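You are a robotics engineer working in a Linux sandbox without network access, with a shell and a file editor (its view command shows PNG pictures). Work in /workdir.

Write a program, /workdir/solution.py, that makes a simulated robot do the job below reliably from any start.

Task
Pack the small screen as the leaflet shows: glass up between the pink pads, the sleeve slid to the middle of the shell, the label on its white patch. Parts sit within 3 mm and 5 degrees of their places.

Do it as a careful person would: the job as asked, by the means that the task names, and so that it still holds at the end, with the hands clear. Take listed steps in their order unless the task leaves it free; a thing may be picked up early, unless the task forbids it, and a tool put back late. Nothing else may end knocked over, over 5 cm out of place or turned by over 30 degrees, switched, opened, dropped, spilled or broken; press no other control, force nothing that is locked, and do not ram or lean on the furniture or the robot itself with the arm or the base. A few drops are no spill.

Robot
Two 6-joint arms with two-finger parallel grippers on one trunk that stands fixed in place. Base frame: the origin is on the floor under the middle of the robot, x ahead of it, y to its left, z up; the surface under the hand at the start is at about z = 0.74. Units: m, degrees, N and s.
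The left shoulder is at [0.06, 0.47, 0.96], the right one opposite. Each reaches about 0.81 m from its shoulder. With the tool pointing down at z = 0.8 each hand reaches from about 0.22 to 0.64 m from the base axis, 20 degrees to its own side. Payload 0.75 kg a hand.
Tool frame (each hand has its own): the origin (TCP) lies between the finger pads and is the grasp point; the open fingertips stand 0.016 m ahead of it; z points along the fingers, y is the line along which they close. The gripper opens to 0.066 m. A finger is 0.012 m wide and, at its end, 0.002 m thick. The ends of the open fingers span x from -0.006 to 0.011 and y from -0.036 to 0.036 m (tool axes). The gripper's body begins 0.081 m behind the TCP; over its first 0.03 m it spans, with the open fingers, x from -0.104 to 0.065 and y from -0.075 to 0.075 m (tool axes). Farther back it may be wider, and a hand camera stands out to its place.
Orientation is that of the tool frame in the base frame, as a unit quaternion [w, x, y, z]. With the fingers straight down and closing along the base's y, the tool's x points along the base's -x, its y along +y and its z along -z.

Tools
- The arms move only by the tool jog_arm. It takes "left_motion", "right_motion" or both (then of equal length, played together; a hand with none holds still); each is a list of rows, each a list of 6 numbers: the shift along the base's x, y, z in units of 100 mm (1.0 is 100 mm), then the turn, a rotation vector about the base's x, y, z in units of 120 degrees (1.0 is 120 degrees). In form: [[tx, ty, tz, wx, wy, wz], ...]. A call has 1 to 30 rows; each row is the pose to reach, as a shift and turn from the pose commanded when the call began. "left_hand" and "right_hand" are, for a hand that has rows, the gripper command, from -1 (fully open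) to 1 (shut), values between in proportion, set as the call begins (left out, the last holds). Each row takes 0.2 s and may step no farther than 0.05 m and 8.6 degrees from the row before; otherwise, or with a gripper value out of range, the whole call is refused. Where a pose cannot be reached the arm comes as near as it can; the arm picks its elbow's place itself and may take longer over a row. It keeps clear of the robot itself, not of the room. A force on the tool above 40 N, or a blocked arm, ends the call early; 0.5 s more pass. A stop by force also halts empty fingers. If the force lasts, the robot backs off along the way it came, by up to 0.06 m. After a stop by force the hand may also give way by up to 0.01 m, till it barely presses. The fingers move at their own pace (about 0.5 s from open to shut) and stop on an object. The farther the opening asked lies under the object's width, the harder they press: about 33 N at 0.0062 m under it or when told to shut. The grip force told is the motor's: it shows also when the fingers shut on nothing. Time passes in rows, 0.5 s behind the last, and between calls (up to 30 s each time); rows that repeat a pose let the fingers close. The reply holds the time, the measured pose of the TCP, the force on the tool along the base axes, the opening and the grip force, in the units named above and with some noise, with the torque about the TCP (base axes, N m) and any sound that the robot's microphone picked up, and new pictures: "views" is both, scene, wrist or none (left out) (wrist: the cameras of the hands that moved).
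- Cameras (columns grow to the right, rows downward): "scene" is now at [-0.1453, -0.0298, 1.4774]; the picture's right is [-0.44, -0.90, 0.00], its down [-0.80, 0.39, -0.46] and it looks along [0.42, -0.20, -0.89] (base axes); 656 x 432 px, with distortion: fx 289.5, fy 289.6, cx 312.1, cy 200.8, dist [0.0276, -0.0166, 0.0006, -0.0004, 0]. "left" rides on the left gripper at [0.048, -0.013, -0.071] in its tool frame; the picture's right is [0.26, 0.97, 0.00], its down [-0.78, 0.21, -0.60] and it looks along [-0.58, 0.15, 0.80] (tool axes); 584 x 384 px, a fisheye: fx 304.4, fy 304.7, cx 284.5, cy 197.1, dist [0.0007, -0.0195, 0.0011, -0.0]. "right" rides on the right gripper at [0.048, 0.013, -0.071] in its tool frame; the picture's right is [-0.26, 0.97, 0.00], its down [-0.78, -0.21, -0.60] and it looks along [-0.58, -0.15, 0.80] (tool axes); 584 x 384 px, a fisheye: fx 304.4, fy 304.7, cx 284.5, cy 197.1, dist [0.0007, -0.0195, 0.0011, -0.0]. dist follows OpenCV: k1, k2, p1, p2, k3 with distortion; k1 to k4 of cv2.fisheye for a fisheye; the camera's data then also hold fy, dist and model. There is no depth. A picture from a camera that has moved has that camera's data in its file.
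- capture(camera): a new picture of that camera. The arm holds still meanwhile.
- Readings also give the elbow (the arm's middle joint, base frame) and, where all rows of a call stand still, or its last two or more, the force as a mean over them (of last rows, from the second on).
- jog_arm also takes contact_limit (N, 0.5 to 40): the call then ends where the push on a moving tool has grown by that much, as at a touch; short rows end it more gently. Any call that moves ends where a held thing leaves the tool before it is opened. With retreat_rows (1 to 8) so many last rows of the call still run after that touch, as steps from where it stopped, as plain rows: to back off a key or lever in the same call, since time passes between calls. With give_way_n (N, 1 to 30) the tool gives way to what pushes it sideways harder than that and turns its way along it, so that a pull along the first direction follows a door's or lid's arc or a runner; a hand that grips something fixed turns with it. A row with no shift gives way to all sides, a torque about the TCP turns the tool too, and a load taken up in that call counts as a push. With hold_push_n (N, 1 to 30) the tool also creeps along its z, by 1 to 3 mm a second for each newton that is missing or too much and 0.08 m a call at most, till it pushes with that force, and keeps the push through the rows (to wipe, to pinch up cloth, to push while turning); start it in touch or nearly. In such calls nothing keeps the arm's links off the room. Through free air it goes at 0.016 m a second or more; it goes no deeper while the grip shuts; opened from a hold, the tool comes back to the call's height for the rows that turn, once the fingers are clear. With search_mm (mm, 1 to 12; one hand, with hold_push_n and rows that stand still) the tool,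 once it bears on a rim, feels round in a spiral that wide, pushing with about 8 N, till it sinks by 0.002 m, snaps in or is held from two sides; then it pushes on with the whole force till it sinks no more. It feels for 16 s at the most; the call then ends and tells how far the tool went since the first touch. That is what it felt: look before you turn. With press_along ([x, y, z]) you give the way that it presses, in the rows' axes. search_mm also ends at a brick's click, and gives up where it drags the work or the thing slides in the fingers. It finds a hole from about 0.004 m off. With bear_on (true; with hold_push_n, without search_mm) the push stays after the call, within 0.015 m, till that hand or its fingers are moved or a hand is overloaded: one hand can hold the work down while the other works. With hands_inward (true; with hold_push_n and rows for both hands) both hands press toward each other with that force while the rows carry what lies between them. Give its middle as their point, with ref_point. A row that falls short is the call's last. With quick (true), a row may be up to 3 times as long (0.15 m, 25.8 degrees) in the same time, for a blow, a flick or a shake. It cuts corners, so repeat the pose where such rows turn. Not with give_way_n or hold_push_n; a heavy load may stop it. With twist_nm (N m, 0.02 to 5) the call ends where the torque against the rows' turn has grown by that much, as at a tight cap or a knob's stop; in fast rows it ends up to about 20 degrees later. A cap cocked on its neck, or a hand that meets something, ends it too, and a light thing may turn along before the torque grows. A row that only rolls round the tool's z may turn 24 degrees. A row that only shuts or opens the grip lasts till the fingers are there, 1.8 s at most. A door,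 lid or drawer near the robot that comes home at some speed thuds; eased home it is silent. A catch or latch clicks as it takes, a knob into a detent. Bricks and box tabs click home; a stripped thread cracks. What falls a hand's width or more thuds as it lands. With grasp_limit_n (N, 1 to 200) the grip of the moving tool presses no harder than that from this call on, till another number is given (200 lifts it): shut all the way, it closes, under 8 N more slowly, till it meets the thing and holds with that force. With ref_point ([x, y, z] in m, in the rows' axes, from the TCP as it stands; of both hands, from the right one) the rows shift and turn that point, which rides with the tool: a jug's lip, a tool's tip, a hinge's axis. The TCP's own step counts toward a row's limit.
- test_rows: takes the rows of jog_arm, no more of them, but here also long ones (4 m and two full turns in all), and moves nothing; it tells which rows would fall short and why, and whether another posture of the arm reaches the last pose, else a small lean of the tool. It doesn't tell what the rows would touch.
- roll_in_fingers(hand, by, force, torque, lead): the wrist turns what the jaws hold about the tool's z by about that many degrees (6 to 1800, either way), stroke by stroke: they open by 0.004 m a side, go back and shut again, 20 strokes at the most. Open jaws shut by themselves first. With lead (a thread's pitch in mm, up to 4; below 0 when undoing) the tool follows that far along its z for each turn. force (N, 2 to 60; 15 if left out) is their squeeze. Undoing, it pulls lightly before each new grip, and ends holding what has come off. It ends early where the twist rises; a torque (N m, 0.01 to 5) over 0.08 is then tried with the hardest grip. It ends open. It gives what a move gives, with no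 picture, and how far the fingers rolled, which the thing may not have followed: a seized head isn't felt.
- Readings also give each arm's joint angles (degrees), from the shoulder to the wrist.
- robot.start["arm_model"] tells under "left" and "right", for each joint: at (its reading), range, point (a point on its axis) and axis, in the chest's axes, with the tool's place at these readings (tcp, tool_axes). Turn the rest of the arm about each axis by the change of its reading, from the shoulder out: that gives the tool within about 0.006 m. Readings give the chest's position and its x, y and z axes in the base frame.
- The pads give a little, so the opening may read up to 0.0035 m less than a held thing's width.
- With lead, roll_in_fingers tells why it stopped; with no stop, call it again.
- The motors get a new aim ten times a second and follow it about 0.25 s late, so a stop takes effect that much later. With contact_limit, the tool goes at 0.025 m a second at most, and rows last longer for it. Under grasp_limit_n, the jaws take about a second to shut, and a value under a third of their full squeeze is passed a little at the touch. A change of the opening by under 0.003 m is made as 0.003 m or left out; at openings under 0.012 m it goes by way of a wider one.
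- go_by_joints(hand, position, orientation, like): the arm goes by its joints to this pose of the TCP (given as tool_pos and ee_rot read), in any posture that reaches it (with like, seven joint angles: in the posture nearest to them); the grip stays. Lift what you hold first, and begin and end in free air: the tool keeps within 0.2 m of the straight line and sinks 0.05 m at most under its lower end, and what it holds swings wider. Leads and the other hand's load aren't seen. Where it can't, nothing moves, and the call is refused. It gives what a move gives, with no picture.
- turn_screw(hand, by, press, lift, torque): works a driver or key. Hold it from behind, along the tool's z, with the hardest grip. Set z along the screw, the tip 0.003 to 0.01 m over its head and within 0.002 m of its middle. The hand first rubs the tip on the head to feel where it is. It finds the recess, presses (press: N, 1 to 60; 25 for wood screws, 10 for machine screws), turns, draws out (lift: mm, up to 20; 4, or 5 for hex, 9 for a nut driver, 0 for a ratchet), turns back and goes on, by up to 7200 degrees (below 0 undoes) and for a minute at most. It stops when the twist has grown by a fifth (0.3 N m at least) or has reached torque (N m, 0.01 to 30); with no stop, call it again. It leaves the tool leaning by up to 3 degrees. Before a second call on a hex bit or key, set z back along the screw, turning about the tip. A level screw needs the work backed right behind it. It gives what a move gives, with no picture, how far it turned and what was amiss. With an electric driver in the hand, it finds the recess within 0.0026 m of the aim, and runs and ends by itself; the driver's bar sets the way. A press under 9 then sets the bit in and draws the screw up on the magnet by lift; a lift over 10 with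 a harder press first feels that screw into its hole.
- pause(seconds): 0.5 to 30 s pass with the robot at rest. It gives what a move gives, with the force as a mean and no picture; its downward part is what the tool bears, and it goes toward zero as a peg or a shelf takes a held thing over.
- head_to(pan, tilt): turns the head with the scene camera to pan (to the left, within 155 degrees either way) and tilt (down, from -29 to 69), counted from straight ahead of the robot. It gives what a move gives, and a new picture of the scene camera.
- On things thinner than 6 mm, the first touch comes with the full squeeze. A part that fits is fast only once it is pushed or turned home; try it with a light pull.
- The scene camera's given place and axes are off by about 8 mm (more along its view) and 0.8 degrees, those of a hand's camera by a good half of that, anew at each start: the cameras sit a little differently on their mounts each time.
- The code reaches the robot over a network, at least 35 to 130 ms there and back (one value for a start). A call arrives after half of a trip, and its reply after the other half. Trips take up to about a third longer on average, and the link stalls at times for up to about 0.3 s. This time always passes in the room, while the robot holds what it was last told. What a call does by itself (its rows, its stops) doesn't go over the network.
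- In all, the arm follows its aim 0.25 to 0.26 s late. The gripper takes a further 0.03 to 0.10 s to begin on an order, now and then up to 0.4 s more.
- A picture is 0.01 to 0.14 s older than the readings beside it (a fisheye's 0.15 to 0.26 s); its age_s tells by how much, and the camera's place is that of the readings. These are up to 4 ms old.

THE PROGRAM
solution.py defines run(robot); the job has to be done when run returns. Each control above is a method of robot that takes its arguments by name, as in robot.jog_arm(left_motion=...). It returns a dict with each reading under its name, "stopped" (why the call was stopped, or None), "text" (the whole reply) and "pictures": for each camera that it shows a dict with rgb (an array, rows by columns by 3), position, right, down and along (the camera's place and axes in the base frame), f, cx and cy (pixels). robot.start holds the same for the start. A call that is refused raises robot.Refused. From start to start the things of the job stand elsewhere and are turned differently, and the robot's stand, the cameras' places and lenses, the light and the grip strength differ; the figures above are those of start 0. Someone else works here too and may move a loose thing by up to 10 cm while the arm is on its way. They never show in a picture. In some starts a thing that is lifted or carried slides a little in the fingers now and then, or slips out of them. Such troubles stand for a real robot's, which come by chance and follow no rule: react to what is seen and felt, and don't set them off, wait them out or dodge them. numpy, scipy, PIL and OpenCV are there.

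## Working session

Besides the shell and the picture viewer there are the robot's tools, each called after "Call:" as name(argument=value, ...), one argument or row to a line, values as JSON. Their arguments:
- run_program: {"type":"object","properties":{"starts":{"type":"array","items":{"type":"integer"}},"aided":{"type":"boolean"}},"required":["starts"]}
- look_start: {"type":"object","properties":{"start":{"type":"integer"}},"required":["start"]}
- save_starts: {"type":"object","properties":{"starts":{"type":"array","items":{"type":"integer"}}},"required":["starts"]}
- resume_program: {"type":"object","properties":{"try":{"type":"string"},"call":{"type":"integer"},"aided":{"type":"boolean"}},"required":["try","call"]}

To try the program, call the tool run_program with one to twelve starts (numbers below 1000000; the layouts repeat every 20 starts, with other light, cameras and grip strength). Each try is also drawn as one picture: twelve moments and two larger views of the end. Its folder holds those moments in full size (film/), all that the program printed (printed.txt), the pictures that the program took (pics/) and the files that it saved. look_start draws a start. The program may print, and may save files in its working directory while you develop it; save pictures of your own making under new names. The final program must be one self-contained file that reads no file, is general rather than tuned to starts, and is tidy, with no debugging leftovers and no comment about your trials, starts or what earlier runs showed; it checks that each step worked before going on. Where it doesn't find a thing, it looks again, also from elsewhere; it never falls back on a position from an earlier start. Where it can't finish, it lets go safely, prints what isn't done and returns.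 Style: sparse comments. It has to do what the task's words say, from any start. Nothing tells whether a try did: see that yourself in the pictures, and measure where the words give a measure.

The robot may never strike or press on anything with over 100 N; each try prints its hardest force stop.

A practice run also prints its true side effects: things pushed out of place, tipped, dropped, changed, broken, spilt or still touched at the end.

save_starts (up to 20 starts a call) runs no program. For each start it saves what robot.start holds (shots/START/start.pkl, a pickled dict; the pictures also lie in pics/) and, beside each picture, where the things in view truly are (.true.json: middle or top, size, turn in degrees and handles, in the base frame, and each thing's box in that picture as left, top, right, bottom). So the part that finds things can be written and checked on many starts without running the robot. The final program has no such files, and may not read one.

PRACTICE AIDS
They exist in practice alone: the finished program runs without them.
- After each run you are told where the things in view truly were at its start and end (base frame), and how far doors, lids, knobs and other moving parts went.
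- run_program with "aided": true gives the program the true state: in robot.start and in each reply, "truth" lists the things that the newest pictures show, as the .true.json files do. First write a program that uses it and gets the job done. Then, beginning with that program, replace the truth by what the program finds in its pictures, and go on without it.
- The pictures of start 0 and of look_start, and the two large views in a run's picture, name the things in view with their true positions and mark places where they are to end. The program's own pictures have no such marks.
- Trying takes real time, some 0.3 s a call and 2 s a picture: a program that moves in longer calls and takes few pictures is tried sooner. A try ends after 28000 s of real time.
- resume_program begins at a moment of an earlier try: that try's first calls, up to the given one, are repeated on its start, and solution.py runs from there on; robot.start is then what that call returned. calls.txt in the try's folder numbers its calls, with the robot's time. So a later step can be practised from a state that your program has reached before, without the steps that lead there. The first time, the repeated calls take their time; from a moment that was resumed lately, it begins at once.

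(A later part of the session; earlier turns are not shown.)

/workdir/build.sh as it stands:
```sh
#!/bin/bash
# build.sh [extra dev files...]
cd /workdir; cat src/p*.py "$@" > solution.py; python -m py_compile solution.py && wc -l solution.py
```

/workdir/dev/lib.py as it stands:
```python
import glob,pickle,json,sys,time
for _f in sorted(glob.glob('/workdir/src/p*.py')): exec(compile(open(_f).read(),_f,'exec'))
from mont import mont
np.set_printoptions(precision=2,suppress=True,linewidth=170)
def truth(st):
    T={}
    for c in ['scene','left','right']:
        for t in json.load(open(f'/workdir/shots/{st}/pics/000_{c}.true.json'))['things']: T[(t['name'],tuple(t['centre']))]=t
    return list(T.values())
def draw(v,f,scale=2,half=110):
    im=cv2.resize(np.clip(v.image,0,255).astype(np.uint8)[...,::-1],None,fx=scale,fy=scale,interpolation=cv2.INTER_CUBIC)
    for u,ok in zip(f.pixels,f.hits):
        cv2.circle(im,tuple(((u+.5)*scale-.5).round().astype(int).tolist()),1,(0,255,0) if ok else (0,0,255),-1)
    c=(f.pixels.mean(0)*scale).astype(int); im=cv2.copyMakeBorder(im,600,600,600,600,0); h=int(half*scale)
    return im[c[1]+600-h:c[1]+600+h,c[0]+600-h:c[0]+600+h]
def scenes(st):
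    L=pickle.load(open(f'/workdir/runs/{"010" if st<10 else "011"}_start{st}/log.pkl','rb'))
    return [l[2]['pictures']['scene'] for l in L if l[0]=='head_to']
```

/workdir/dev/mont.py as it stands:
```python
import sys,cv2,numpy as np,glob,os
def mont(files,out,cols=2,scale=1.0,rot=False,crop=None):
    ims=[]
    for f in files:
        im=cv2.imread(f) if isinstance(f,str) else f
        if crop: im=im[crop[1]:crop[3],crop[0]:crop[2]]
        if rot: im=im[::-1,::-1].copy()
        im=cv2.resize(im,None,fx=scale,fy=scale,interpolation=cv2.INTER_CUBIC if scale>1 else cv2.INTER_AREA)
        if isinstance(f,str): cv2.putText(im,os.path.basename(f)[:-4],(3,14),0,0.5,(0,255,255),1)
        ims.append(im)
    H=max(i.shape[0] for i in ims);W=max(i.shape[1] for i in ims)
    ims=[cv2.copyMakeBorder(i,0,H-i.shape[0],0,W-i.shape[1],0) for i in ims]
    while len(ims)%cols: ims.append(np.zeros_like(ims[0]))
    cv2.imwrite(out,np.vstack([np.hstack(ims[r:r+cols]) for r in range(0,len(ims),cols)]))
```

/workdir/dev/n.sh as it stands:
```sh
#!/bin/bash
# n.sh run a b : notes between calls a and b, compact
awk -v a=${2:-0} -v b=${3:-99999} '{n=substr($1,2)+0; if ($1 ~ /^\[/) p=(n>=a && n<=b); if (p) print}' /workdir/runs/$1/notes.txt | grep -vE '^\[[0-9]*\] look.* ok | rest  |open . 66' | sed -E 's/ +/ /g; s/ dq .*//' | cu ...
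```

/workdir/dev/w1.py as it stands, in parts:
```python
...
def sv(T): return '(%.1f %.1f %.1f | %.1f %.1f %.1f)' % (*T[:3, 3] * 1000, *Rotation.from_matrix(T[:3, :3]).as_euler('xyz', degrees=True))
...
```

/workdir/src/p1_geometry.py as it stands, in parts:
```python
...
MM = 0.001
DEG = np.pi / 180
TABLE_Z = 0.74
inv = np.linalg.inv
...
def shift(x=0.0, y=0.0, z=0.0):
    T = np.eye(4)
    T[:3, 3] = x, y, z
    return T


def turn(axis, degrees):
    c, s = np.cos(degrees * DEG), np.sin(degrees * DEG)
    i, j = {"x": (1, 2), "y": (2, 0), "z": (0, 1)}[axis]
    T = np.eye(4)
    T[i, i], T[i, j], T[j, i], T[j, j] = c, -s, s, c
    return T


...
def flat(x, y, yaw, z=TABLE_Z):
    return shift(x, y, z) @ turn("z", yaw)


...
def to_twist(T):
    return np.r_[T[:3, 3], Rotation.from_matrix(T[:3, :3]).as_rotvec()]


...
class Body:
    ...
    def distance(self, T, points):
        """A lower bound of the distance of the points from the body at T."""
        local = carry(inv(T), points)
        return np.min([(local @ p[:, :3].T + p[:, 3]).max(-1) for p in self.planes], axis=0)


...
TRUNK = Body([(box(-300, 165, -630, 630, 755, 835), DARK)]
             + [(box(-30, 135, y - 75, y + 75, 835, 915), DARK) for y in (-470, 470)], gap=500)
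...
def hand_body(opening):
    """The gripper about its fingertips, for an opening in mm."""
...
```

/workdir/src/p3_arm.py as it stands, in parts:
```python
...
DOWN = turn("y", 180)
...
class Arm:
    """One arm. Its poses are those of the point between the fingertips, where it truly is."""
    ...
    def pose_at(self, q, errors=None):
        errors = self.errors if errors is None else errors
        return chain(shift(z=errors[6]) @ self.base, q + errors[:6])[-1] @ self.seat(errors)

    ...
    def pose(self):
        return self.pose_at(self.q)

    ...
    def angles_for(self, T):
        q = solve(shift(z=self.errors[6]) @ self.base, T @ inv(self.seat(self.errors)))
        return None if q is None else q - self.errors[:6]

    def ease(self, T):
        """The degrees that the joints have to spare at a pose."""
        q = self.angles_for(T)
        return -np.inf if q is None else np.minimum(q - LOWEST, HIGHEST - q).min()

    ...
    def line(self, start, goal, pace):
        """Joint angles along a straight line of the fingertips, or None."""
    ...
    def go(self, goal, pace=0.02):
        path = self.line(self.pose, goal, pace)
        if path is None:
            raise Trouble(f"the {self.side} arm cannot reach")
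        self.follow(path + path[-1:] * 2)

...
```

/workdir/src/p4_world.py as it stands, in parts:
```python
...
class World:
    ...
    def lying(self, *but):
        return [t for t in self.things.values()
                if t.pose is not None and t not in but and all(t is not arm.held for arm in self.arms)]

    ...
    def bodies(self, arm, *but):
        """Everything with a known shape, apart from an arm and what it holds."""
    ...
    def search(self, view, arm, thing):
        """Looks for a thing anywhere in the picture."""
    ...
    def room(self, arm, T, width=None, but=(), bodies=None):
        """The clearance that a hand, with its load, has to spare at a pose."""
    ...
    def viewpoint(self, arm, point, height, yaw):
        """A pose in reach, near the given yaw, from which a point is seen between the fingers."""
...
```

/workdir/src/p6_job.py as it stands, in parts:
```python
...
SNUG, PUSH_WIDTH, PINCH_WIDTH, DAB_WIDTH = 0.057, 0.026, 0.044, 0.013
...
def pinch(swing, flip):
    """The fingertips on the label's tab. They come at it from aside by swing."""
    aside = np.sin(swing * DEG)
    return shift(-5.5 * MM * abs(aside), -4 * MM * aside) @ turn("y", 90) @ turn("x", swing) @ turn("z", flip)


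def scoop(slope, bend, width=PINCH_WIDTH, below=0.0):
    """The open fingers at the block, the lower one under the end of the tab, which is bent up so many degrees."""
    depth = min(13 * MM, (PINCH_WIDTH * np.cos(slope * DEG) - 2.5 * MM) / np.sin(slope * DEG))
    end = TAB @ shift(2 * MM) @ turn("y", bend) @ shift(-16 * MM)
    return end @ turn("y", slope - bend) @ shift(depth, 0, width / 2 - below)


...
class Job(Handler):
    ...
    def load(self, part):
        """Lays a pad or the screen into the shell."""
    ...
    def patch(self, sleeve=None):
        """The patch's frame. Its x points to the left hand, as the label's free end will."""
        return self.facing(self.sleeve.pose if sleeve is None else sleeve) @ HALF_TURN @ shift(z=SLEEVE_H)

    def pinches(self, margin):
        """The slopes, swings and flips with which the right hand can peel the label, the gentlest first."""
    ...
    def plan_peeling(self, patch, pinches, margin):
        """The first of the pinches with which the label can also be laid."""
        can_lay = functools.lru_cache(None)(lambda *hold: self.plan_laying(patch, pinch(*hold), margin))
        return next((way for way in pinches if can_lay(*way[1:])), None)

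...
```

View /workdir/runs/068_start59/film.png

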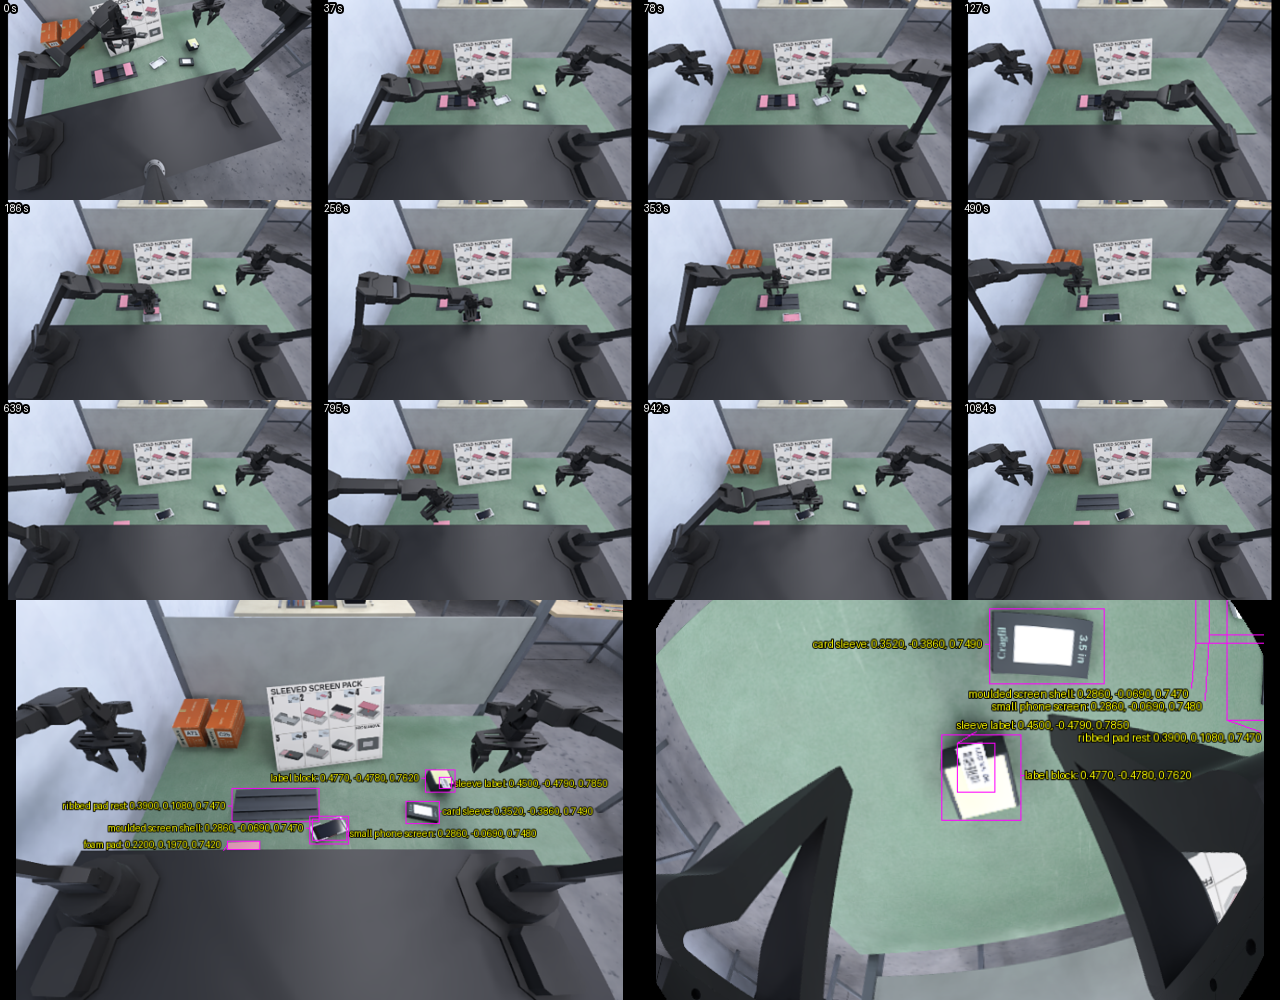

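```bash
cd /workdir/dev; ./n.sh 068_start59 148 210; echo ...; ./n.sh 068_start59 305 400; python - <<'EOF'
import pickle
L=pickle.load(open('/workdir/runs/068_start59/log.pkl','rb'))
C=[x for x in L if x[0] not in('fit','dev','start')]
for n in (167,207): print(n, C[n-1][2]['text'][:700])
EOF
```

```text
[148] hyp (382.7 110.8 754.0 | 0.0 0.0 -0.0) q 0.93 n 477 (384.5 109.2 753.0 | -0.1 0.3 2.4)
[148] hyp (386.7 110.8 754.0 | 0.0 0.0 0.0) q 0.93 n 477 (384.5 109.2 753.0 | -0.1 0.3 2.4)
[148] hyp (378.7 110.8 754.0 | 0.0 0.0 -0.0) q 0.93 n 477 (384.5 109.2 753.0 | -0.1 0.3 2.4)
[148] hyp (382.7 114.8 754.0 | 0.0 0.0 0.0) q 0.93 n 477 (384.5 109.2 753.0 | -0.1 0.3 2.4)
[148] hyp (382.7 106.8 754.0 | 0.0 0.0 -0.0) q 0.93 n 477 (384.5 109.2 753.0 | -0.1 0.3 2.4)
[148] l screen q 0.93 n 477 d 218 chi 0.1 inn (1.8 2.4 -1.0 | -0.2 0.3 2.4) (384.2 109.1 753.8 | -0.1 0.2 2.4)
[148] plan left (-3.0 0.0 -2.5 | 180.0 0.0 180.0) (-87.8 130.7 13.8 | -0.0 0.1 88.5)
[151] l screen q 0.96 n 403 d 150 chi 0.3 inn (0.2 0.1 -0.7 | 0.2 -0.1 0.1) (384.1 109.2 753.6 | 0.0 0.1 2.5)
[154] l screen q 0.92 n 363 d 126 chi 0.8 inn (0.1 -0.3 -0.4 | -0.2 -0.1 -0.0) (384.1 109.2 753.5 | -0.1 0.1 2.5)
[155] settle l 0 off (-0.1 0.1 -1.0 | 0.2 -0.1 -0.1)
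[157] sink l 2 off -2.7 moved (2.6 4.0 6.7 | -1.0 0.6 0.1)
[159] open l 0.0 -> 48.5 f 8.3 moved [ 0.57 -0.75 -0.46]
[162] load screen q 0.95 n 234 inn (0.8 -0.0 0.3 | -0.2 -0.1 -0.1) grip (-4.9 0.0 -5.9 | 179.3 -0.5 -179.8)
[167] TROUBLE the left arm was stopped: out of reach
[173] load screen q 0.95 n 233 inn (0.0 -0.0 -0.0 | 0.0 0.0 0.0) grip (-5.0 0.0 -5.9 | 179.3 -0.5 -179.8)
[174] settle l 0 off (-1.0 -0.5 -0.6 | -0.0 0.0 0.1)
[178] sink l 4 off 0.2 moved (0.2 0.1 5.4 | -0.2 0.1 -0.0)
[183] l shell q 0.86 n 98 d 219 chi 0.8 inn (0.1 0.1 0.8 | -0.2 -0.1 -0.1) (259.7 12.7 740.0 | -0.0 -0.0 -86.0)
[187] l screen q 0.94 n 477 d 222 chi 0.0 inn (0.3 0.2 -0.6 | -0.2 0.3 -0.0) (386.3 107.5 753.6 | 0.1 0.5 2.4)
[187] plan left (-3.0 0.0 -2.5 | 180.0 0.0 180.0) (-85.9 132.8 13.6 | 0.1 0.5 88.5)
[190] l screen q 0.95 n 400 d 149 chi 0.7 inn (-0.1 0.2 -0.7 | -0.0 -0.3 -0.1) (386.2 107.5 753.4 | 0.0 0.3 2.4)
[193] l screen q 0.92 n 358 d 126 chi 0.3 inn (-0.0 -0.0 -0.3 | -0.1 -0.4 -0.0) (386.3 107.5 753.2 | -0.0 0.2 2.4)
[195] settle l 1 off (-1.2 -0.3 -0.5 | -0.1 -0.1 0.2)
[197] sink l 2 off 0.2 moved (1.6 0.7 3.4 | -0.4 0.5 -0.1)
[199] open l 0.0 -> 48.5 f 9.2 moved [ 1.41 -0.6 0.73]
[202] load screen q 0.98 n 234 inn (0.3 0.1 0.4 | -0.4 -0.3 0.0) grip (-1.7 -0.1 -2.0 | 179.2 -0.4 179.8)
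[207] TROUBLE the left arm was stopped: out of reach
...
[305] r shell q 1.00 n 102 d 149 chi 1.2 inn (2.8 -0.9 -0.2 | -0.4 0.0 -0.0) (258.9 10.9 740.0 | -0.0 -0.0 -86.2)
[305] seat screen share 0.99 1.00/12 1.00/12 1.00/12 1.00/12 1.00/12 1.00/12
[311] l shell q 0.87 n 97 d 220 chi 1.1 inn (0.3 -0.5 0.9 | -0.0 -0.1 -0.1) (258.7 10.8 740.0 | -0.0 -0.0 -86.2)
[314] hyp (382.3 205.3 754.0 | 0.0 0.0 0.0) q 1.00 n 197 (379.3 204.2 754.4 | -0.4 0.4 2.5)
[314] hyp (386.3 205.3 754.0 | 0.0 0.0 -0.0) q 1.00 n 197 (379.3 204.2 754.4 | -0.3 0.4 2.5)
[314] hyp (378.3 205.3 754.0 | 0.0 0.0 -0.0) q 1.00 n 197 (379.4 204.2 754.4 | -0.3 0.4 2.5)
[314] hyp (382.3 209.3 754.0 | 0.0 0.0 0.0) q 1.00 n 197 (379.3 204.2 754.4 | -0.3 0.4 2.5)
[314] hyp (382.3 201.3 754.0 | 0.0 0.0 0.0) q 1.00 n 197 (379.4 204.2 754.4 | -0.3 0.4 2.5)
[314] l second pad q 1.00 n 197 d 213 chi 0.1 inn (1.1 -1.1 0.4 | -0.3 0.4 2.5) (379.4 204.2 754.3 | -0.2 0.4 2.5)
[314] aside left 0.5 (-3.0 0.0 -2.5 | 180.0 0.0 180.0) (-185.1 133.2 14.3 | -0.2 0.4 88.7) second pad
[317] l second pad q 1.00 n 162 d 149 chi 1.3 inn (-0.1 0.0 -0.6 | 0.3 -0.4 0.1) (379.3 204.3 754.0 | -0.0 0.2 2.6)
[320] l second pad q 1.00 n 160 d 125 chi 0.8 inn (-0.1 0.0 -0.2 | -0.1 -0.3 -0.0) (379.3 204.3 754.0 | -0.1 0.1 2.6)
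[321] open l 57.0 -> 57.1 f 0.2 moved [-0.32 0.21 -0.18]
[322] settle l 0 off (-0.4 -0.2 0.1 | -0.0 -0.0 -0.1)
[324] sink l 2 off 0.4 moved (0.5 0.2 2.5 | -0.1 0.2 0.2)
[326] open l 46.0 -> 45.2 f 1.7 moved [-0.67 0.59 0.05]
[338] hyp (255.5 150.6 740.0 | 0.0 0.0 90.0) q 1.00 n 148 (260.6 149.8 739.5 | 1.0 0.1 92.2)
[338] hyp (255.5 154.6 740.0 | 0.0 0.0 90.0) q 1.00 n 148 (260.6 149.8 739.5 | 1.0 0.0 92.2)
[338] hyp (255.5 146.6 740.0 | 0.0 0.0 90.0) q 1.00 n 148 (260.6 149.8 739.5 | 1.0 0.1 92.2)
[338] hyp (251.5 150.6 740.0 | 0.0 0.0 90.0) q 1.00 n 148 (260.6 149.8 739.5 | 0.9 0.0 92.2)
[338] hyp (259.5 150.6 740.0 | 0.0 0.0 90.0) q 1.00 n 148 (260.6 149.8 739.5 | 0.9 0.1 92.2)
[338] l second pad q 1.00 n 148 d 223 chi 0.3 inn (-0.8 -1.1 -0.5 | 0.9 0.1 2.2) (260.6 149.8 739.6 | 0.9 0.1 92.2)
[338] plan right (-3.0 0.0 1.8 | 180.0 20.0 180.0) (-138.7 10.9 -0.4 | 0.9 0.1 178.4)
[344] r second pad q 1.00 n 109 d 142 chi 3.0 inn (1.1 0.3 -0.6 | -1.0 0.1 -0.1) (260.5 150.1 739.5 | 0.6 -0.1 92.2)
[348] hyp (217.9 184.2 740.0 | 0.0 0.0 90.0) q 0.99 n 150 (212.9 196.3 739.8 | -0.1 -0.5 92.9)
[348] hyp (217.9 188.2 740.0 | 0.0 0.0 90.0) q 0.99 n 150 (212.9 196.3 739.9 | -0.2 -0.5 92.9)
[348] hyp (217.9 180.2 740.0 | 0.0 0.0 90.0) q 0.99 n 150 (212.9 196.3 739.9 | -0.2 -0.5 92.9)
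[348] hyp (213.9 184.2 740.0 | 0.0 0.0 90.0) q 0.99 n 150 (212.9 196.3 739.9 | -0.2 -0.5 92.9)
[348] hyp (221.9 184.2 740.0 | 0.0 0.0 90.0) q 0.99 n 150 (212.9 196.3 739.9 | -0.2 -0.5 92.9)
[348] r second pad q 0.99 n 150 d 156 chi 0.2 inn (12.0 1.0 -0.1 | -0.2 -0.5 2.9) (212.9 196.3 739.9 | -0.2 -0.5 92.9)
[348] TROUBLE the second pad is not where it was
[355] l second pad q 1.00 n 197 d 284 chi 3.7 inn (1.8 -0.7 -0.9 | 0.1 0.3 0.0) (213.2 196.7 739.7 | -0.1 -0.3 92.9)
[355] l shell q 0.85 n 97 d 219 chi 1.3 inn (1.0 -0.6 0.9 | -0.4 -0.4 -0.1) (258.9 9.7 740.1 | -0.0 -0.0 -86.2)
[358] l second pad q 1.00 n 209 d 295 chi 1.7 inn (1.3 -0.1 -0.6 | 0.1 -0.0 0.2) (213.3 196.9 739.5 | -0.0 -0.4 92.9)
[364] r shell q 1.00 n 104 d 157 chi 1.3 inn (-0.9 0.2 0.1 | -0.1 0.2 -0.1) (259.1 10.0 740.1 | -0.0 -0.0 -86.2)
[367] r shell q 0.95 n 104 d 135 chi 2.7 inn (-0.5 0.1 -0.2 | -0.2 -0.3 0.0) (259.0 10.2 740.1 | -0.0 -0.0 -86.2)
[369] settle r 1 off (0.4 -0.0 0.2 | -0.0 0.2 0.0)
[371] sink r 2 off -0.7 moved (-2.7 -1.4 3.5 | 0.3 -0.5 0.3)
[373] open r 0.0 -> 55.8 f 8.8 moved [ 0.43 0.42 -1.6 ]
[376] load shell q 0.97 n 90 inn (-0.8 0.4 -0.0 | 0.3 -0.3 0.8) grip (-24.3 -0.1 1.9 | -179.6 0.0 179.0)
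[379] load shell q 0.80 n 89 inn (0.7 0.0 -0.0 | -0.1 0.3 -0.1) grip (-25.0 -0.2 1.8 | -179.8 0.3 179.2)
[380] settle r 0 off (-0.8 0.3 -0.1 | -0.1 -0.3 -0.1)
[383] sink r 3 off 0.4 moved (-0.0 -0.9 4.8 | 0.2 0.1 0.1)
[387] r shell q 0.99 n 104 d 134 chi 0.7 inn (0.3 -0.0 -0.1 | -0.1 0.3 0.1) (280.8 -69.5 740.0 | -0.0 0.0 -67.7)
[393] l second pad q 1.00 n 182 d 294 chi 13.5 inn (-0.6 -0.5 -0.7 | 0.8 0.1 0.1) (213.2 197.1 739.5 | 0.1 -0.3 92.9)
[395] l second pad q 1.00 n 180 d 295 chi 1.4 inn (0.1 -0.2 -0.1 | 0.8 -0.0 0.0) (213.2 197.1 739.5 | 0.2 -0.3 92.9)
[395] TROUBLE no hand can bring the second pad to the shell
[399] l shell q 0.88 n 101 d 220 chi 1.8 inn (-0.3 -0.0 1.3 | -0.4 -0.2 -0.1) (280.9 -69.3 740.0 | -0.0 0.0 -67.7)
167 t: 259.7
left_tool_pos: [0.2282, 0.0042, 0.8029]
left_ee_rot: [0.056, 0.681, 0.73, -0.025]
left_ft_force: [-0.8, 1.9, -0.2]
left_torque: [-0.03, 0.04, -0.01]
left_width: 0.0485
left_grip_force: 8.1
left_joint angles: [70.3, 35.5, 0.0, 88.7, -0.6, 48.8, -15.4]
left_elbow: [0.1351, 0.2599, 1.17]
right_tool_pos: [0.3368, -0.4703, 0.9846]
right_ee_rot: [0.005, 0.011, 1.0, -0.004]
right_ft_force: [-0.6, -0.4, -0.2]
right_torque: [0.03, -0.04, 0.0]
right_width: 0.066
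right_grip_force: 0.1
right_joint angles: [0.3, -13.9, 0.0, 119.6, -0.6, 73.7, 1.7]
right_elbow: [0.046, -0.4699, 1.2662]
chest position: [-0.0, 0.0, 0.96]
chest axes: [[1.0, 0.0, 0.0], [0.0, 1.0, 0.0], [0.0, 0.0, 1.0]]
head pan, tilt
207 t: 318.3
left_tool_pos: [0.2284, 0.0011, 0.8001]
left_ee_rot: [0.058, 0.685, 0.726, -0.027]
left_ft_force: [-0.6, 1.8, -0.5]
left_torque: [-0.04, -0.04, -0.02]
left_width: 0.0485
left_grip_force: 8.7
left_joint angles: [70.3, 36.1, 0.0, 88.1, -0.3, 48.4, -16.2]
left_elbow: [0.136, 0.2582, 1.167]
right_tool_pos: [0.3387, -0.4713, 0.9913]
right_ee_rot: [0.011, 0.012, 1.0, -0.005]
right_ft_force: [0.5, 0.6, -0.1]
right_torque: [-0.01, -0.01, 0.0]
right_width: 0.066
right_grip_force: 0.0
right_joint angles: [0.1, -14.3, 0.0, 118.7, -0.6, 74.3, 1.5]
right_elbow: [0.0439, -0.4701, 1.2651]
chest position: [-0.0, 0.0, 0.96]
chest axes: [[1.0, 0.0, 0.0], [0.0, 1.0, 0.0], [0.0, 0.0, 1.0]]
head pan, ti
```

```bash
cd /workdir/dev; python - <<'EOF'
import pickle
L=pickle.load(open('/workdir/runs/068_start59/log.pkl','rb'))
C=[x for x in L if x[0] not in('fit','dev','start')]
for n in (166,206): print(n, C[n-1][0], C[n-1][2]['text'][700:], C[n-1][2]['left_tool_pos'])
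EOF
for r in 056_start{47,48,49,50,52,53,54,55} 068_start57; do echo $r $(grep -c "out of reach" ../runs/$r/notes.txt); done; grep -h "truly, at the start" -r ../runs/0*/printed.txt | head -2; ls ../shots | head -30; cat w1.py | head -30
```

```text
166 jog_arm : [0.046, -0.4699, 1.2662]
left joints allow a turn about the tool's z of: [10.0, 0.0]
chest position: [-0.0, 0.0, 0.96]
chest axes: [[1.0, 0.0, 0.0], [0.0, 1.0, 0.0], [0.0, 0.0, 1.0]]
head pan, tilt: [0.0, 52.0] [0.2286, 0.0033, 0.8032]
206 jog_arm  [0.0439, -0.4701, 1.2651]
left joints allow a turn about the tool's z of: [10.0, 0.0]
chest position: [-0.0, 0.0, 0.96]
chest axes: [[1.0, 0.0, 0.0], [0.0, 1.0, 0.0], [0.0, 0.0, 1.0]]
head pan, tilt: [0.0, 52.0] [0.2285, 0.0002, 0.8001]
056_start47 0
056_start48 0
056_start49 0
056_start50 0
056_start52 0
056_start53 0
056_start54 0
056_start55 0
068_start57 0
0
1
10
11
12
13
14
15
16
17
18
19
2
3
4
5
6
7
8
9
from lib import *
def load(run,call):
    d='/workdir/runs/'+run; S=pickle.load(open(d+'/snaps.pkl','rb')); ST=pickle.loads(S[call])
    L=[l for l in pickle.load(open(d+'/log.pkl','rb')) if l[0] not in('dev','fit')]
    import re; m=re.search(r'^CALL0=(\d+)',open(d+'/solution.py').read(),re.M); L=[('x',{},{})]*(int(m[1]) if m else 0)+L
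    def init(s,robot,side): s.trunk_gap=0.011; vars(s).update(ST['arms'][side]); s.robot=robot
    Arm.__init__=init; w=Job(None); T=list(w.things.values())
    for t,dd in zip(T,ST['things']): vars(t).update(dd)
    vars(w).update(ST['rest']); w.parts=[T[i] for i in ST['parts']]
    w.fixed=list(zip((TRUNK,LEAFLET),ST['fixed'])); w.shell.body=shell_body(w.level)
    for a in w.arms:
        if a.held: a.held=[t for t in T if t.name==a.held][0]
    w.last_view=View(list(L[call][2]['pictures'].values())[0])
    return w,L
def note(*a): print(*a)
def sv(T): return '(%.1f %.1f %.1f | %.1f %.1f %.1f)' % (*T[:3, 3] * 1000, *Rotation.from_matrix(T[:3, :3]).as_euler('xyz', degrees=True))
import lib; lib.note=note; lib.sv=sv
```

```bash
cd /workdir/dev; python - <<'EOF'
import pickle
L=pickle.load(open('/workdir/runs/068_start59/log.pkl','rb'))
C=[x for x in L if x[0] not in('fit','dev','start')]
for n in (164,165,166,167): 
    t=C[n-1][2]['text']; print(n, C[n-1][0], [l for l in t.split('\n') if not l.startswith(('left_','right_','chest','head','t:'))], C[n-1][2]['left_tool_pos'], C[n-1][2]['stopped'])
EOF
cat lib.py | head; ls *.py | tr '\n' ' '
```

```text
164 jog_arm ["left joints allow a turn about the tool's z of: [160.0, -190.0]"] [0.2302, 0.0047, 0.8351] None
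165 jog_arm ["left joints allow a turn about the tool's z of: [160.0, -190.0]"] [0.2303, 0.0039, 0.8351] None
166 jog_arm ["left hand out of reach, approached as far as the arm can: row 3 (row 3: the arm would meet the robot's body; short by 0.014 m and 0.0 degrees)", "left joints allow a turn about the tool's z of: [10.0, 0.0]"] [0.2286, 0.0033, 0.8032] None
167 go_by_joints [] [0.2282, 0.0042, 0.8029] None
import glob,pickle,json,sys,time
for _f in sorted(glob.glob('/workdir/src/p*.py')): exec(compile(open(_f).read(),_f,'exec'))
from mont import mont
np.set_printoptions(precision=2,suppress=True,linewidth=170)
def truth(st):
    T={}
    for c in ['scene','left','right']:
        for t in json.load(open(f'/workdir/shots/{st}/pics/000_{c}.true.json'))['things']: T[(t['name'],tuple(t['centre']))]=t
    return list(T.values())
def draw(v,f,scale=2,half=110):
a1.py base.py c1.py c2.py c3.py cal.py d1.py d2.py d3.py dr.py e.py e1.py f1.py f2.py fake.py final_067.py g1.py g2.py g3.py g4.py h1.py h27.py hook.py j2.py j3.py jl.py k1.py k2.py k3.py l1.py l2.py l3.py l4.py l5.py l6.py l7.py l8.py lg.py lg2.py lg3.py lib.py mont.py o1.py o2.py ov.py plot.py q1.py r1.py r2.py r3.py r4.py r5.py r6.py r7.py r8.py replay.py res.py s1.py sg.py show.py sub.py t1.py t2.py t9.py vis0.py vis1.py w1.py w2.py x1.py x2.py x3.py x4.py x5.py x6.py xr.py y1.py y10.py y11.py y2.py y3.py y4.py y5.py y6.py y7.py y8.py y9.py z1.py z2.py z3.py 
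```

```bash
cd /workdir/dev; grep -l "not where it was" ../runs/*/notes.txt | while read f; do echo $(basename $(dirname $f)) $(grep -h "not where it was" $f | sed 's/TROUBLE the//; s/is not where it was//' | head -3 | tr '\n' ' '); done | tail -30; ./n.sh 068_start57 0 9999 | grep -E "offset|line|lane|TROUBLE|shove" | head -30; cat fake.py | head -40; cat > q2.py <<'EOF'
from w1 import *
w,L=load('068_start59',92)
print({t.name:sv(t.pose) for t in w.lying()})
print(w.pinches(3)[:12])
w.sleeve.pose=flat(0.262,-0.025,-93); w.shell.pose=None
way=w.plan_peeling(w.patch(),w.pinches(3),3); print(way)
arm=w.right; slope,hold=way[0],pinch(*way[1:]); goal=w.block.pose@scoop(slope,0,below=4*MM)@hold@shift(z=-0.04)
start=w.viewpoint(arm,w.block.pose[:3,3],0.11,0); arm.width=PINCH_WIDTH
print(arm.angles_for(start),arm.angles_for(goal))
for height in TABLE_Z + np.array([0.0, 0.02, 0.032, 0.05, 0.075, 0.11, 0.16, 0.22]):
    ends = [shift(z=max(height - T[2, 3], 0)) @ T for T in (start, goal)]
    path = arm.line(*ends, 0.025)
    print(height, path and (min(w.room(arm,arm.pose_at(q)) for q in path)*1000, min(arm.ease(arm.pose_at(q)) for q in path), arm.angles_for(ends[1])))
EOF
python q2.py
```

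```text
021_start12 raise Trouble(f"the {thing.name} ") <run_path>.Trouble: the shell
027_start2 raise Trouble(f"the {thing.name} ") <run_path>.Trouble: the sleeve
029_start4 raise Trouble(f"the {thing.name} ") <run_path>.Trouble: the shell
031_start3 [209] shell [314] shell
037_start20 [152] shell [176] shell [222] shell
037_start24 [137] shell [168] shell [201] shell
043_start45 [273] sleeve
056_start48 [50] shell [108] screen
056_start49 [108] shell
056_start50 [264] sleeve
056_start54 [53] shell
060_start52 [490] screen
062_start53 [364] screen
063_start53 [439] screen [459] screen [479] screen
066_start55 [531] first pad
068_start59 [348] second pad
[149] TROUBLE the left arm was stopped: stopped in row 7 (left hand): the held thing left the tool; the commanded pose is now the measu
[276] line (-279.0 130.9 -0.0 | 0.0 0.0 -28.8) 208.69658676383747 -3.232812892650868
[312] line (-115.6 0.4 -0.0 | 0.0 0.0 -0.0) 10.795535239056541 -0.36569380996049466
[312] offset (-115.6 0.4 -0.0 | 0.0 0.0 -0.0)
[312] lane (-115.6 0.4 -0.0 | 0.0 0.0 -0.0) (34.0 -0.0 19.8 | 180.0 -40.0 180.0) (-63.4 0.0 4.2 | 180.0 10.0 180.0)
[328] lane (-115.7 0.4 0.0 | 0.0 0.0 0.1)
[338] shove (-2.6 -0.9 1.3 | -0.2 -0.1 -0.2) holder (0.0 -0.0 0.0 | 0.0 0.0 0.0)
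[339] shove (-0.6 -0.6 1.5 | 0.0 -0.2 -0.3) holder (-0.0 0.0 -0.0 | 0.0 0.0 0.0)
[340] shove (-0.6 -0.6 1.5 | 0.0 -0.2 -0.3) holder (0.0 -0.0 0.0 | 0.0 0.0 0.0)
[341] shove (1.2 -0.8 1.8 | 0.0 -0.3 -0.3) holder (-0.1 -0.0 0.0 | 0.0 0.0 0.0)
[355] offset (0.4 0.2 0.9 | 0.0 -0.0 -0.3)
[494] offset (0.5 0.0 1.0 | 0.0 -0.0 -0.2)
from lib import *
class FakeRobot:
    def __init__(s,st): s.start=pickle.load(open(f'/workdir/shots/{st}/start.pkl','rb'))
    def go_by_joints(s,**k): return s.start
def all_truth(st):
    import re
    T={}
    for t in truth(st): T.setdefault(t['name'],[]).append(t)
    return T
def fake_world(st):
    w=World(FakeRobot(st)); T=all_truth(st); th=w.things
    def P(t,z=TABLE_Z,dy=0): return flat(t['centre'][0],t['centre'][1],t['yaw']+dy,z)
    th['shell'].pose=P(T['moulded screen shell'][0]); th['sleeve'].pose=P(T['card sleeve'][0]); th['block'].pose=P(T['label block'][0],dy=90)
    s=T['small phone screen'][0]; th['screen'].pose=P(s,0.754); th['rest'].pose=P(s)
    th['first pad'].pose=th['screen'].pose@shift(y=-0.095); th['second pad'].pose=th['screen'].pose@shift(y=0.095)
    if 'sleeve leaflet' in T: w.fixed.append((LEAFLET,P(T['sleeve leaflet'][0],dy=90)@shift(-0.0965)))
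    for a in w.arms: a.q=a.angles_for(w.parking(a))
    return w
{'rest': '(385.0 108.4 740.0 | 0.0 0.0 2.4)', 'block': '(472.7 -476.7 740.0 | -0.0 -0.0 1.5)', 'second pad': '(385.0 197.5 750.0 | 0.0 0.0 0.0)', 'first pad': '(389.2 13.4 754.1 | -0.0 0.1 2.4)', 'screen': '(382.5 102.5 750.0 | 0.0 0.0 0.0)', 'shell': '(261.3 10.4 740.0 | -0.0 -0.0 -86.7)', 'sleeve': '(347.7 -385.3 740.0 | 0.0 0.0 75.7)'}
[(40, -20, 90), (40, -20, -90), (45, -20, 90), (45, -20, -90), (35, 35, 90), (35, 35, -90), (40, 35, 90), (40, 35, -90), (50, 20, 90), (50, 20, -90), (50, -20, 90), (50, -20, -90)]
(40, -20, 90)
[ -0.98  14.43 110.01  -0.42  54.87   0.33] [-26.87  15.74 147.06 112.7   43.83 -53.03]
0.74 (np.float64(-17.616698244367623), np.float64(17.302869650978295), array([-26.87,  15.74, 147.06, 112.7 ,  43.83, -53.03]))
0.76 (np.float64(-17.616698244367623), np.float64(17.302869650978295), array([-26.87,  15.74, 147.06, 112.7 ,  43.83, -53.03]))
0.772 (np.float64(-17.616698244367623), np.float64(17.302869650978295), array([-26.87,  15.74, 147.06, 112.7 ,  43.83, -53.03]))
0.79 (np.float64(-17.616698244367623), np.float64(17.302869650978295), array([-26.87,  15.74, 147.06, 112.7 ,  43.83, -53.03]))
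0.815 (np.float64(-17.616698244367623), np.float64(17.302869650978295), array([-26.87,  15.74, 147.06, 112.7 ,  43.83, -53.03]))
0.85 (np.float64(-7.225806890000852), np.float64(23.02518313528506), array([-26.87,   7.28, 146.97, 103.98,  41.09, -41.15]))
0.9 (np.float64(-1.1058795151001055), np.float64(25.000712788980422), array([-26.87,  -4.02, 145.  ,  88.6 ,  39.55, -20.91]))
0.96 (np.float64(1.8504871692721636), np.float64(30.004071569147982), array([-26.87, -14.43, 140.  ,  71.19,  42.23,   2.15]))
```

```bash
cd /workdir/dev; cat >> q2.py <<'EOF'
path=arm.line(start,goal,0.025)
for q in path[::3]+path[-1:]:
    T=arm.pose_at(q); print(sv(T), '%.1f'%(w.room(arm,T)*1000), ['%.0f'%(w.room(arm,T,bodies=[b])*1000) for b in w.bodies(arm)], '%.1f'%(w.room(arm,T,bodies=[])*1000))
EOF
python q2.py | tail -14; grep -n "def drag_clear" -A32 src_046/p6_job.py
```

```text
0.815 (np.float64(-17.616698244367623), np.float64(17.302869650978295), array([-26.87,  15.74, 147.06, 112.7 ,  43.83, -53.03]))
0.85 (np.float64(-7.225806890000852), np.float64(23.02518313528506), array([-26.87,   7.28, 146.97, 103.98,  41.09, -41.15]))
0.9 (np.float64(-1.1058795151001055), np.float64(25.000712788980422), array([-26.87,  -4.02, 145.  ,  88.6 ,  39.55, -20.91]))
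0.96 (np.float64(1.8504871692721636), np.float64(30.004071569147982), array([-26.87, -14.43, 140.  ,  71.19,  42.23,   2.15]))
(434.1 -476.7 849.9 | 179.6 -0.1 179.9) 64.0 ['106', '106', '106', '64', '106', '106', '106', '106', '106'] 106.4
(432.9 -477.5 848.0 | 174.5 -1.4 177.7) 59.1 ['95', '95', '95', '59', '95', '95', '95', '95', '95'] 94.5
(430.5 -479.0 844.4 | 165.0 -3.5 173.1) 48.7 ['74', '74', '74', '49', '74', '74', '74', '74', '74'] 74.1
(427.4 -481.0 839.7 | 153.5 -5.5 165.7) 32.7 ['33', '33', '33', '33', '33', '33', '33', '33', '33'] 32.7
(423.8 -483.2 834.2 | 142.5 -7.3 155.2) -4.9 ['-5', '-5', '-5', '-5', '-5', '-5', '-5', '-5', '-5'] -4.9
(420.2 -485.5 828.7 | 134.2 -9.2 142.2) -17.6 ['-18', '-18', '-18', '-18', '-18', '-18', '-18', '-18', '-18'] -17.6
(416.9 -487.6 823.7 | 129.6 -10.9 128.5) -6.7 ['-7', '-7', '-7', '-7', '-7', '-7', '-7', '-7', '-7'] -6.7
(414.3 -489.3 819.6 | 128.1 -12.1 116.5) -0.8 ['-1', '-1', '-1', '-1', '-1', '-1', '-1', '-1', '-1'] -0.8
(412.6 -490.3 817.1 | 128.2 -12.6 108.7) 7.7 ['8', '8', '8', '8', '8', '8', '8', '8', '8'] 7.7
(412.3 -490.6 816.6 | 128.3 -12.7 107.1) 9.9 ['10', '10', '10', '10', '10', '10', '10', '10', '10'] 9.9
```

```bash
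cd /workdir/dev; cat > m1.py <<'EOF'

import pickle,re
def run(robot):
    arm=Arm(robot,'left'); out=[]
    arm.go(shift(0.33,0.1,0.95)@DOWN,0.04)
    for y in (0.0,0.2):
      for yaw,lean,roll in ((-90,0,0),(-90,20,0),(-90,-20,0),(-60,0,0),(-60,20,0),(-30,0,0),(0,0,0),(0,20,0),(-120,0,0),(-180,0,0),(-90,0,12),(-90,0,-12)):
        if y and (lean<0 or yaw in(-30,-120)): continue
        for x in (0.17,0.19,0.21,0.23,0.25,0.27,0.29):
            R=turn('z',yaw)@turn('y',-lean)@turn('x',roll)@DOWN
            poses=[shift(0.33,y,0.95)@R, shift(x,y,0.95)@R, shift(x,y,0.755)@R]
            rows=[[*(T - arm.command)[:3, 3] * 10, *to_twist(T @ inv(arm.command))[3:] / DEG / 120] for T in poses]
            try: r=robot.test_rows(left_motion=np.round(rows,5).tolist()); t=r['text']
            except robot.Refused as e: t='REF '+str(e)
            out.append((y,yaw,lean,roll,x,t))
            if 'short' not in t: break
    pickle.dump(out,open('map.pkl','wb')); print(out[0][-1][:400]); print(out[-1][-1][:300])
EOF
cd ..; ./build.sh dev/m1.py
```

```text
1874 solution.py
```

Call:
resume_program(
  try="068_start59",
  call=2,
)

```text
start 59: the program crashed; ended at 2 s after 0 calls; force stops 0; side effects: none; picture: runs/069_start59/film.png
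truly, at the start (base frame, m): moulded screen shell middle [0.398, -0.197, 0.747], turned -68.0 degrees; foam pad middle [0.394, 0.013, 0.756], turned 2.0 degrees; small phone screen middle [0.39, 0.108, 0.756], turned 2.0 degrees; foam pad middle [0.387, 0.203, 0.756], turned 2.0 degrees; card sleeve middle [0.352, -0.386, 0.749], turned 76.0 degrees; sleeve label middle [0.45, -0.479, 0.785], turned 1.0 degrees; ribbed pad rest middle [0.39, 0.108, 0.747], turned -88.0 degrees; label block middle [0.477, -0.478, 0.762], turned -89.0 degrees; sleeve leaflet middle [0.669, -0.079, 0.873], turned -80.0 degrees
truly, at the end (base frame, m): moulded screen shell middle [0.398, -0.197, 0.747], turned -68.0 degrees; foam pad middle [0.394, 0.013, 0.756], turned 2.0 degrees; small phone screen middle [0.39, 0.108, 0.756], turned 2.0 degrees; foam pad middle [0.387, 0.203, 0.756], turned 2.0 degrees; card sleeve middle [0.352, -0.386, 0.749], turned 76.0 degrees; sleeve label middle [0.45, -0.479, 0.785], turned 1.0 degrees; ribbed pad rest middle [0.39, 0.108, 0.747], turned -88.0 degrees; label block middle [0.477, -0.478, 0.762], turned -89.0 degrees; sleeve leaflet middle [0.669, -0.079, 0.873], turned -80.0 degrees
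Traceback (most recent call last):
  File "solution.py", line 1861, in run
    arm=Arm(robot,'left'); out=[]
  File "solution.py", line 550, in __init__
    self.mount = self.given_mount = inv(self.reading) @ View(robot.start["pictures"][side]).pose
                                                             ~~~~~~~~~~~~~~~~~~~~~~~^^^^^^
KeyError: 'left'
```

```bash
cd /workdir/dev; sed -i "s/arm=Arm(robot,'left'); out=\[\]/w=restore(robot); arm=w.left; arm.errors=arm.errors*0; out=[]/" m1.py; python res.py 068_start59 92 m1.py
```

```text
1974 solution.py
```

Call:
resume_program(
  try="068_start59",
  call=92,
)

```text
start 59: the program ran to its end; ended at 176 s after 123 calls; force stops 0; side effects: none; picture: runs/070_start59/film.png
truly, at the start (base frame, m): moulded screen shell middle [0.398, -0.197, 0.747], turned -68.0 degrees; foam pad middle [0.394, 0.013, 0.756], turned 2.0 degrees; small phone screen middle [0.39, 0.108, 0.756], turned 2.0 degrees; foam pad middle [0.387, 0.203, 0.756], turned 2.0 degrees; card sleeve middle [0.352, -0.386, 0.749], turned 76.0 degrees; sleeve label middle [0.45, -0.479, 0.785], turned 1.0 degrees; ribbed pad rest middle [0.39, 0.108, 0.747], turned -88.0 degrees; label block middle [0.477, -0.478, 0.762], turned -89.0 degrees; sleeve leaflet middle [0.669, -0.079, 0.873], turned -80.0 degrees
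truly, at the end (base frame, m): moulded screen shell middle [0.266, 0.01, 0.747], turned 93.0 degrees; foam pad middle [0.394, 0.013, 0.756], turned 2.0 degrees; small phone screen middle [0.39, 0.108, 0.756], turned 2.0 degrees; foam pad middle [0.387, 0.203, 0.756], turned 2.0 degrees; card sleeve middle [0.352, -0.386, 0.749], turned 76.0 degrees; sleeve label middle [0.45, -0.479, 0.785], turned 1.0 degrees; ribbed pad rest middle [0.39, 0.108, 0.747], turned -88.0 degrees; label block middle [0.477, -0.478, 0.762], turned -89.0 degrees; sleeve leaflet middle [0.669, -0.079, 0.873], turned -80.0 degrees
left hand would fall short: row 3 (row 3: the arm would meet the robot's body; short by 0.098 m and 0.0 degrees; no clear posture reaches the last pose from here)
every row is in reach
```

```bash
cd /workdir/dev; cat > q3.py <<'EOF'
from w1 import *
import re
w,L=load('068_start59',92); arm=w.left; arm.errors*=0
last=None
for y,yaw,lean,roll,x,t in pickle.load(open('../runs/070_start59/map.pkl','rb')):
    R=turn('z',yaw)@turn('y',-lean)@turn('x',roll)@DOWN
    m=re.search(r'row 3: ([^;]*); short by ([\d.]+)',t)
    z=0.755+(float(m[2]) if m else 0)
    T=shift(x,y,z)@R
    if (y,yaw,lean,roll)!=last: print(); print((y,yaw,lean,roll),end=' ')
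    last=(y,yaw,lean,roll)
    arm.trunk_gap=0
    hand=hand_body(66); local=np.vstack([hand.points,hand.corners])
    g=TRUNK.distance(inv(T),local).min()
    print('x%d z%d%s g%.0f |'%(x*1000,z*1000,'' if m and 'body' in m[1] else '*',g*1000),end=' ')
EOF
python q3.py
```

```text
(0.0, -90, 0, 0) x170 z853 g18 | x190 z853 g18 | x210 z853 g18 | x230 z811 g16 | x250 z763 g20 | x270 z755* g29 | 
(0.0, -90, 20, 0) x170 z856 g19 | x190 z854 g17 | x210 z854 g17 | x230 z819 g16 | x250 z772 g17 | x270 z755* g29 | 
(0.0, -90, -20, 0) x170 z755* g-40 | x190 z755* g-34 | x210 z755* g-14 | x230 z755* g-3 | x250 z755* g9 | x270 z755* g29 | x290 z755* g49 | 
(0.0, -60, 0, 0) x170 z852 g17 | x190 z854 g19 | x210 z854 g19 | x230 z814 g19 | x250 z755* g12 | 
(0.0, -60, 20, 0) x170 z856 g19 | x190 z856 g19 | x210 z852 g15 | x230 z825 g15 | x250 z797 g12 | x270 z755* g13 | 
(0.0, -30, 0, 0) x170 z854 g19 | x190 z854 g19 | x210 z831 g16 | x230 z790 g13 | x250 z755* g18 | 
(0.0, 0, 0, 0) x170 z854 g19 | x190 z833 g15 | x210 z767 g10 | x230 z767 g10 | x250 z755* g23 | 
(0.0, 0, 20, 0) x170 z857 g20 | x190 z837 g15 | x210 z808 g13 | x230 z792 g9 | x250 z792 g9 | x270 z755* g11 | 
(0.0, -120, 0, 0) x170 z853 g18 | x190 z853 g18 | x210 z852 g17 | x230 z814 g18 | x250 z763 g20 | x270 z755* g26 | 
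(0.0, -180, 0, 0) x170 z755* g-23 | x190 z755* g-4 | x210 z755* g16 | x230 z755* g29 | x250 z755* g29 | x270 z755* g29 | x290 z755* g29 | 
(0.0, -90, 0, 12) x170 z860 g17 | x190 z860 g17 | x210 z856 g13 | x230 z828 g15 | x250 z787 g13 | x270 z766 g11 | x290 z755* g26 | 
(0.0, -90, 0, -12) x170 z845 g17 | x190 z845 g17 | x210 z845 g17 | x230 z755* g18 | 
(0.2, -90, 0, 0) x170 z853 g18 | x190 z853 g18 | x210 z853 g18 | x230 z811 g16 | x250 z763 g20 | x270 z755* g29 | 
(0.2, -90, 20, 0) x170 z856 g19 | x190 z854 g17 | x210 z854 g17 | x230 z819 g16 | x250 z772 g17 | x270 z755* g29 | 
(0.2, -60, 0, 0) x170 z852 g17 | x190 z854 g19 | x210 z854 g19 | x230 z814 g19 | x250 z755* g12 | 
(0.2, -60, 20, 0) x170 z856 g19 | x190 z856 g19 | x210 z852 g15 | x230 z825 g15 | x250 z797 g12 | x270 z755* g13 | 
(0.2, 0, 0, 0) x170 z854 g19 | x190 z833 g15 | x210 z767 g10 | x230 z767 g10 | x250 z755* g23 | 
(0.2, 0, 20, 0) x170 z857 g20 | x190 z837 g15 | x210 z808 g13 | x230 z792 g9 | x250 z792 g9 | x270 z755* g11 | 
(0.2, -180, 0, 0) x170 z755* g-23 | x190 z755* g-4 | x210 z755* g16 | x230 z755* g29 | x250 z755* g29 | x270 z755* g29 | x290 z755* g29 | 
(0.2, -90, 0, 12) x170 z860 g17 | x190 z860 g17 | x210 z857 g14 | x230 z828 g15 | x250 z787 g13 | x270 z766 g11 | x290 z755* g26 | 
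(0.2, -90, 0, -12) x170 z845 g17 | x190 z845 g17 | x210 z845 g17 | x230 z755* g18 | 
```

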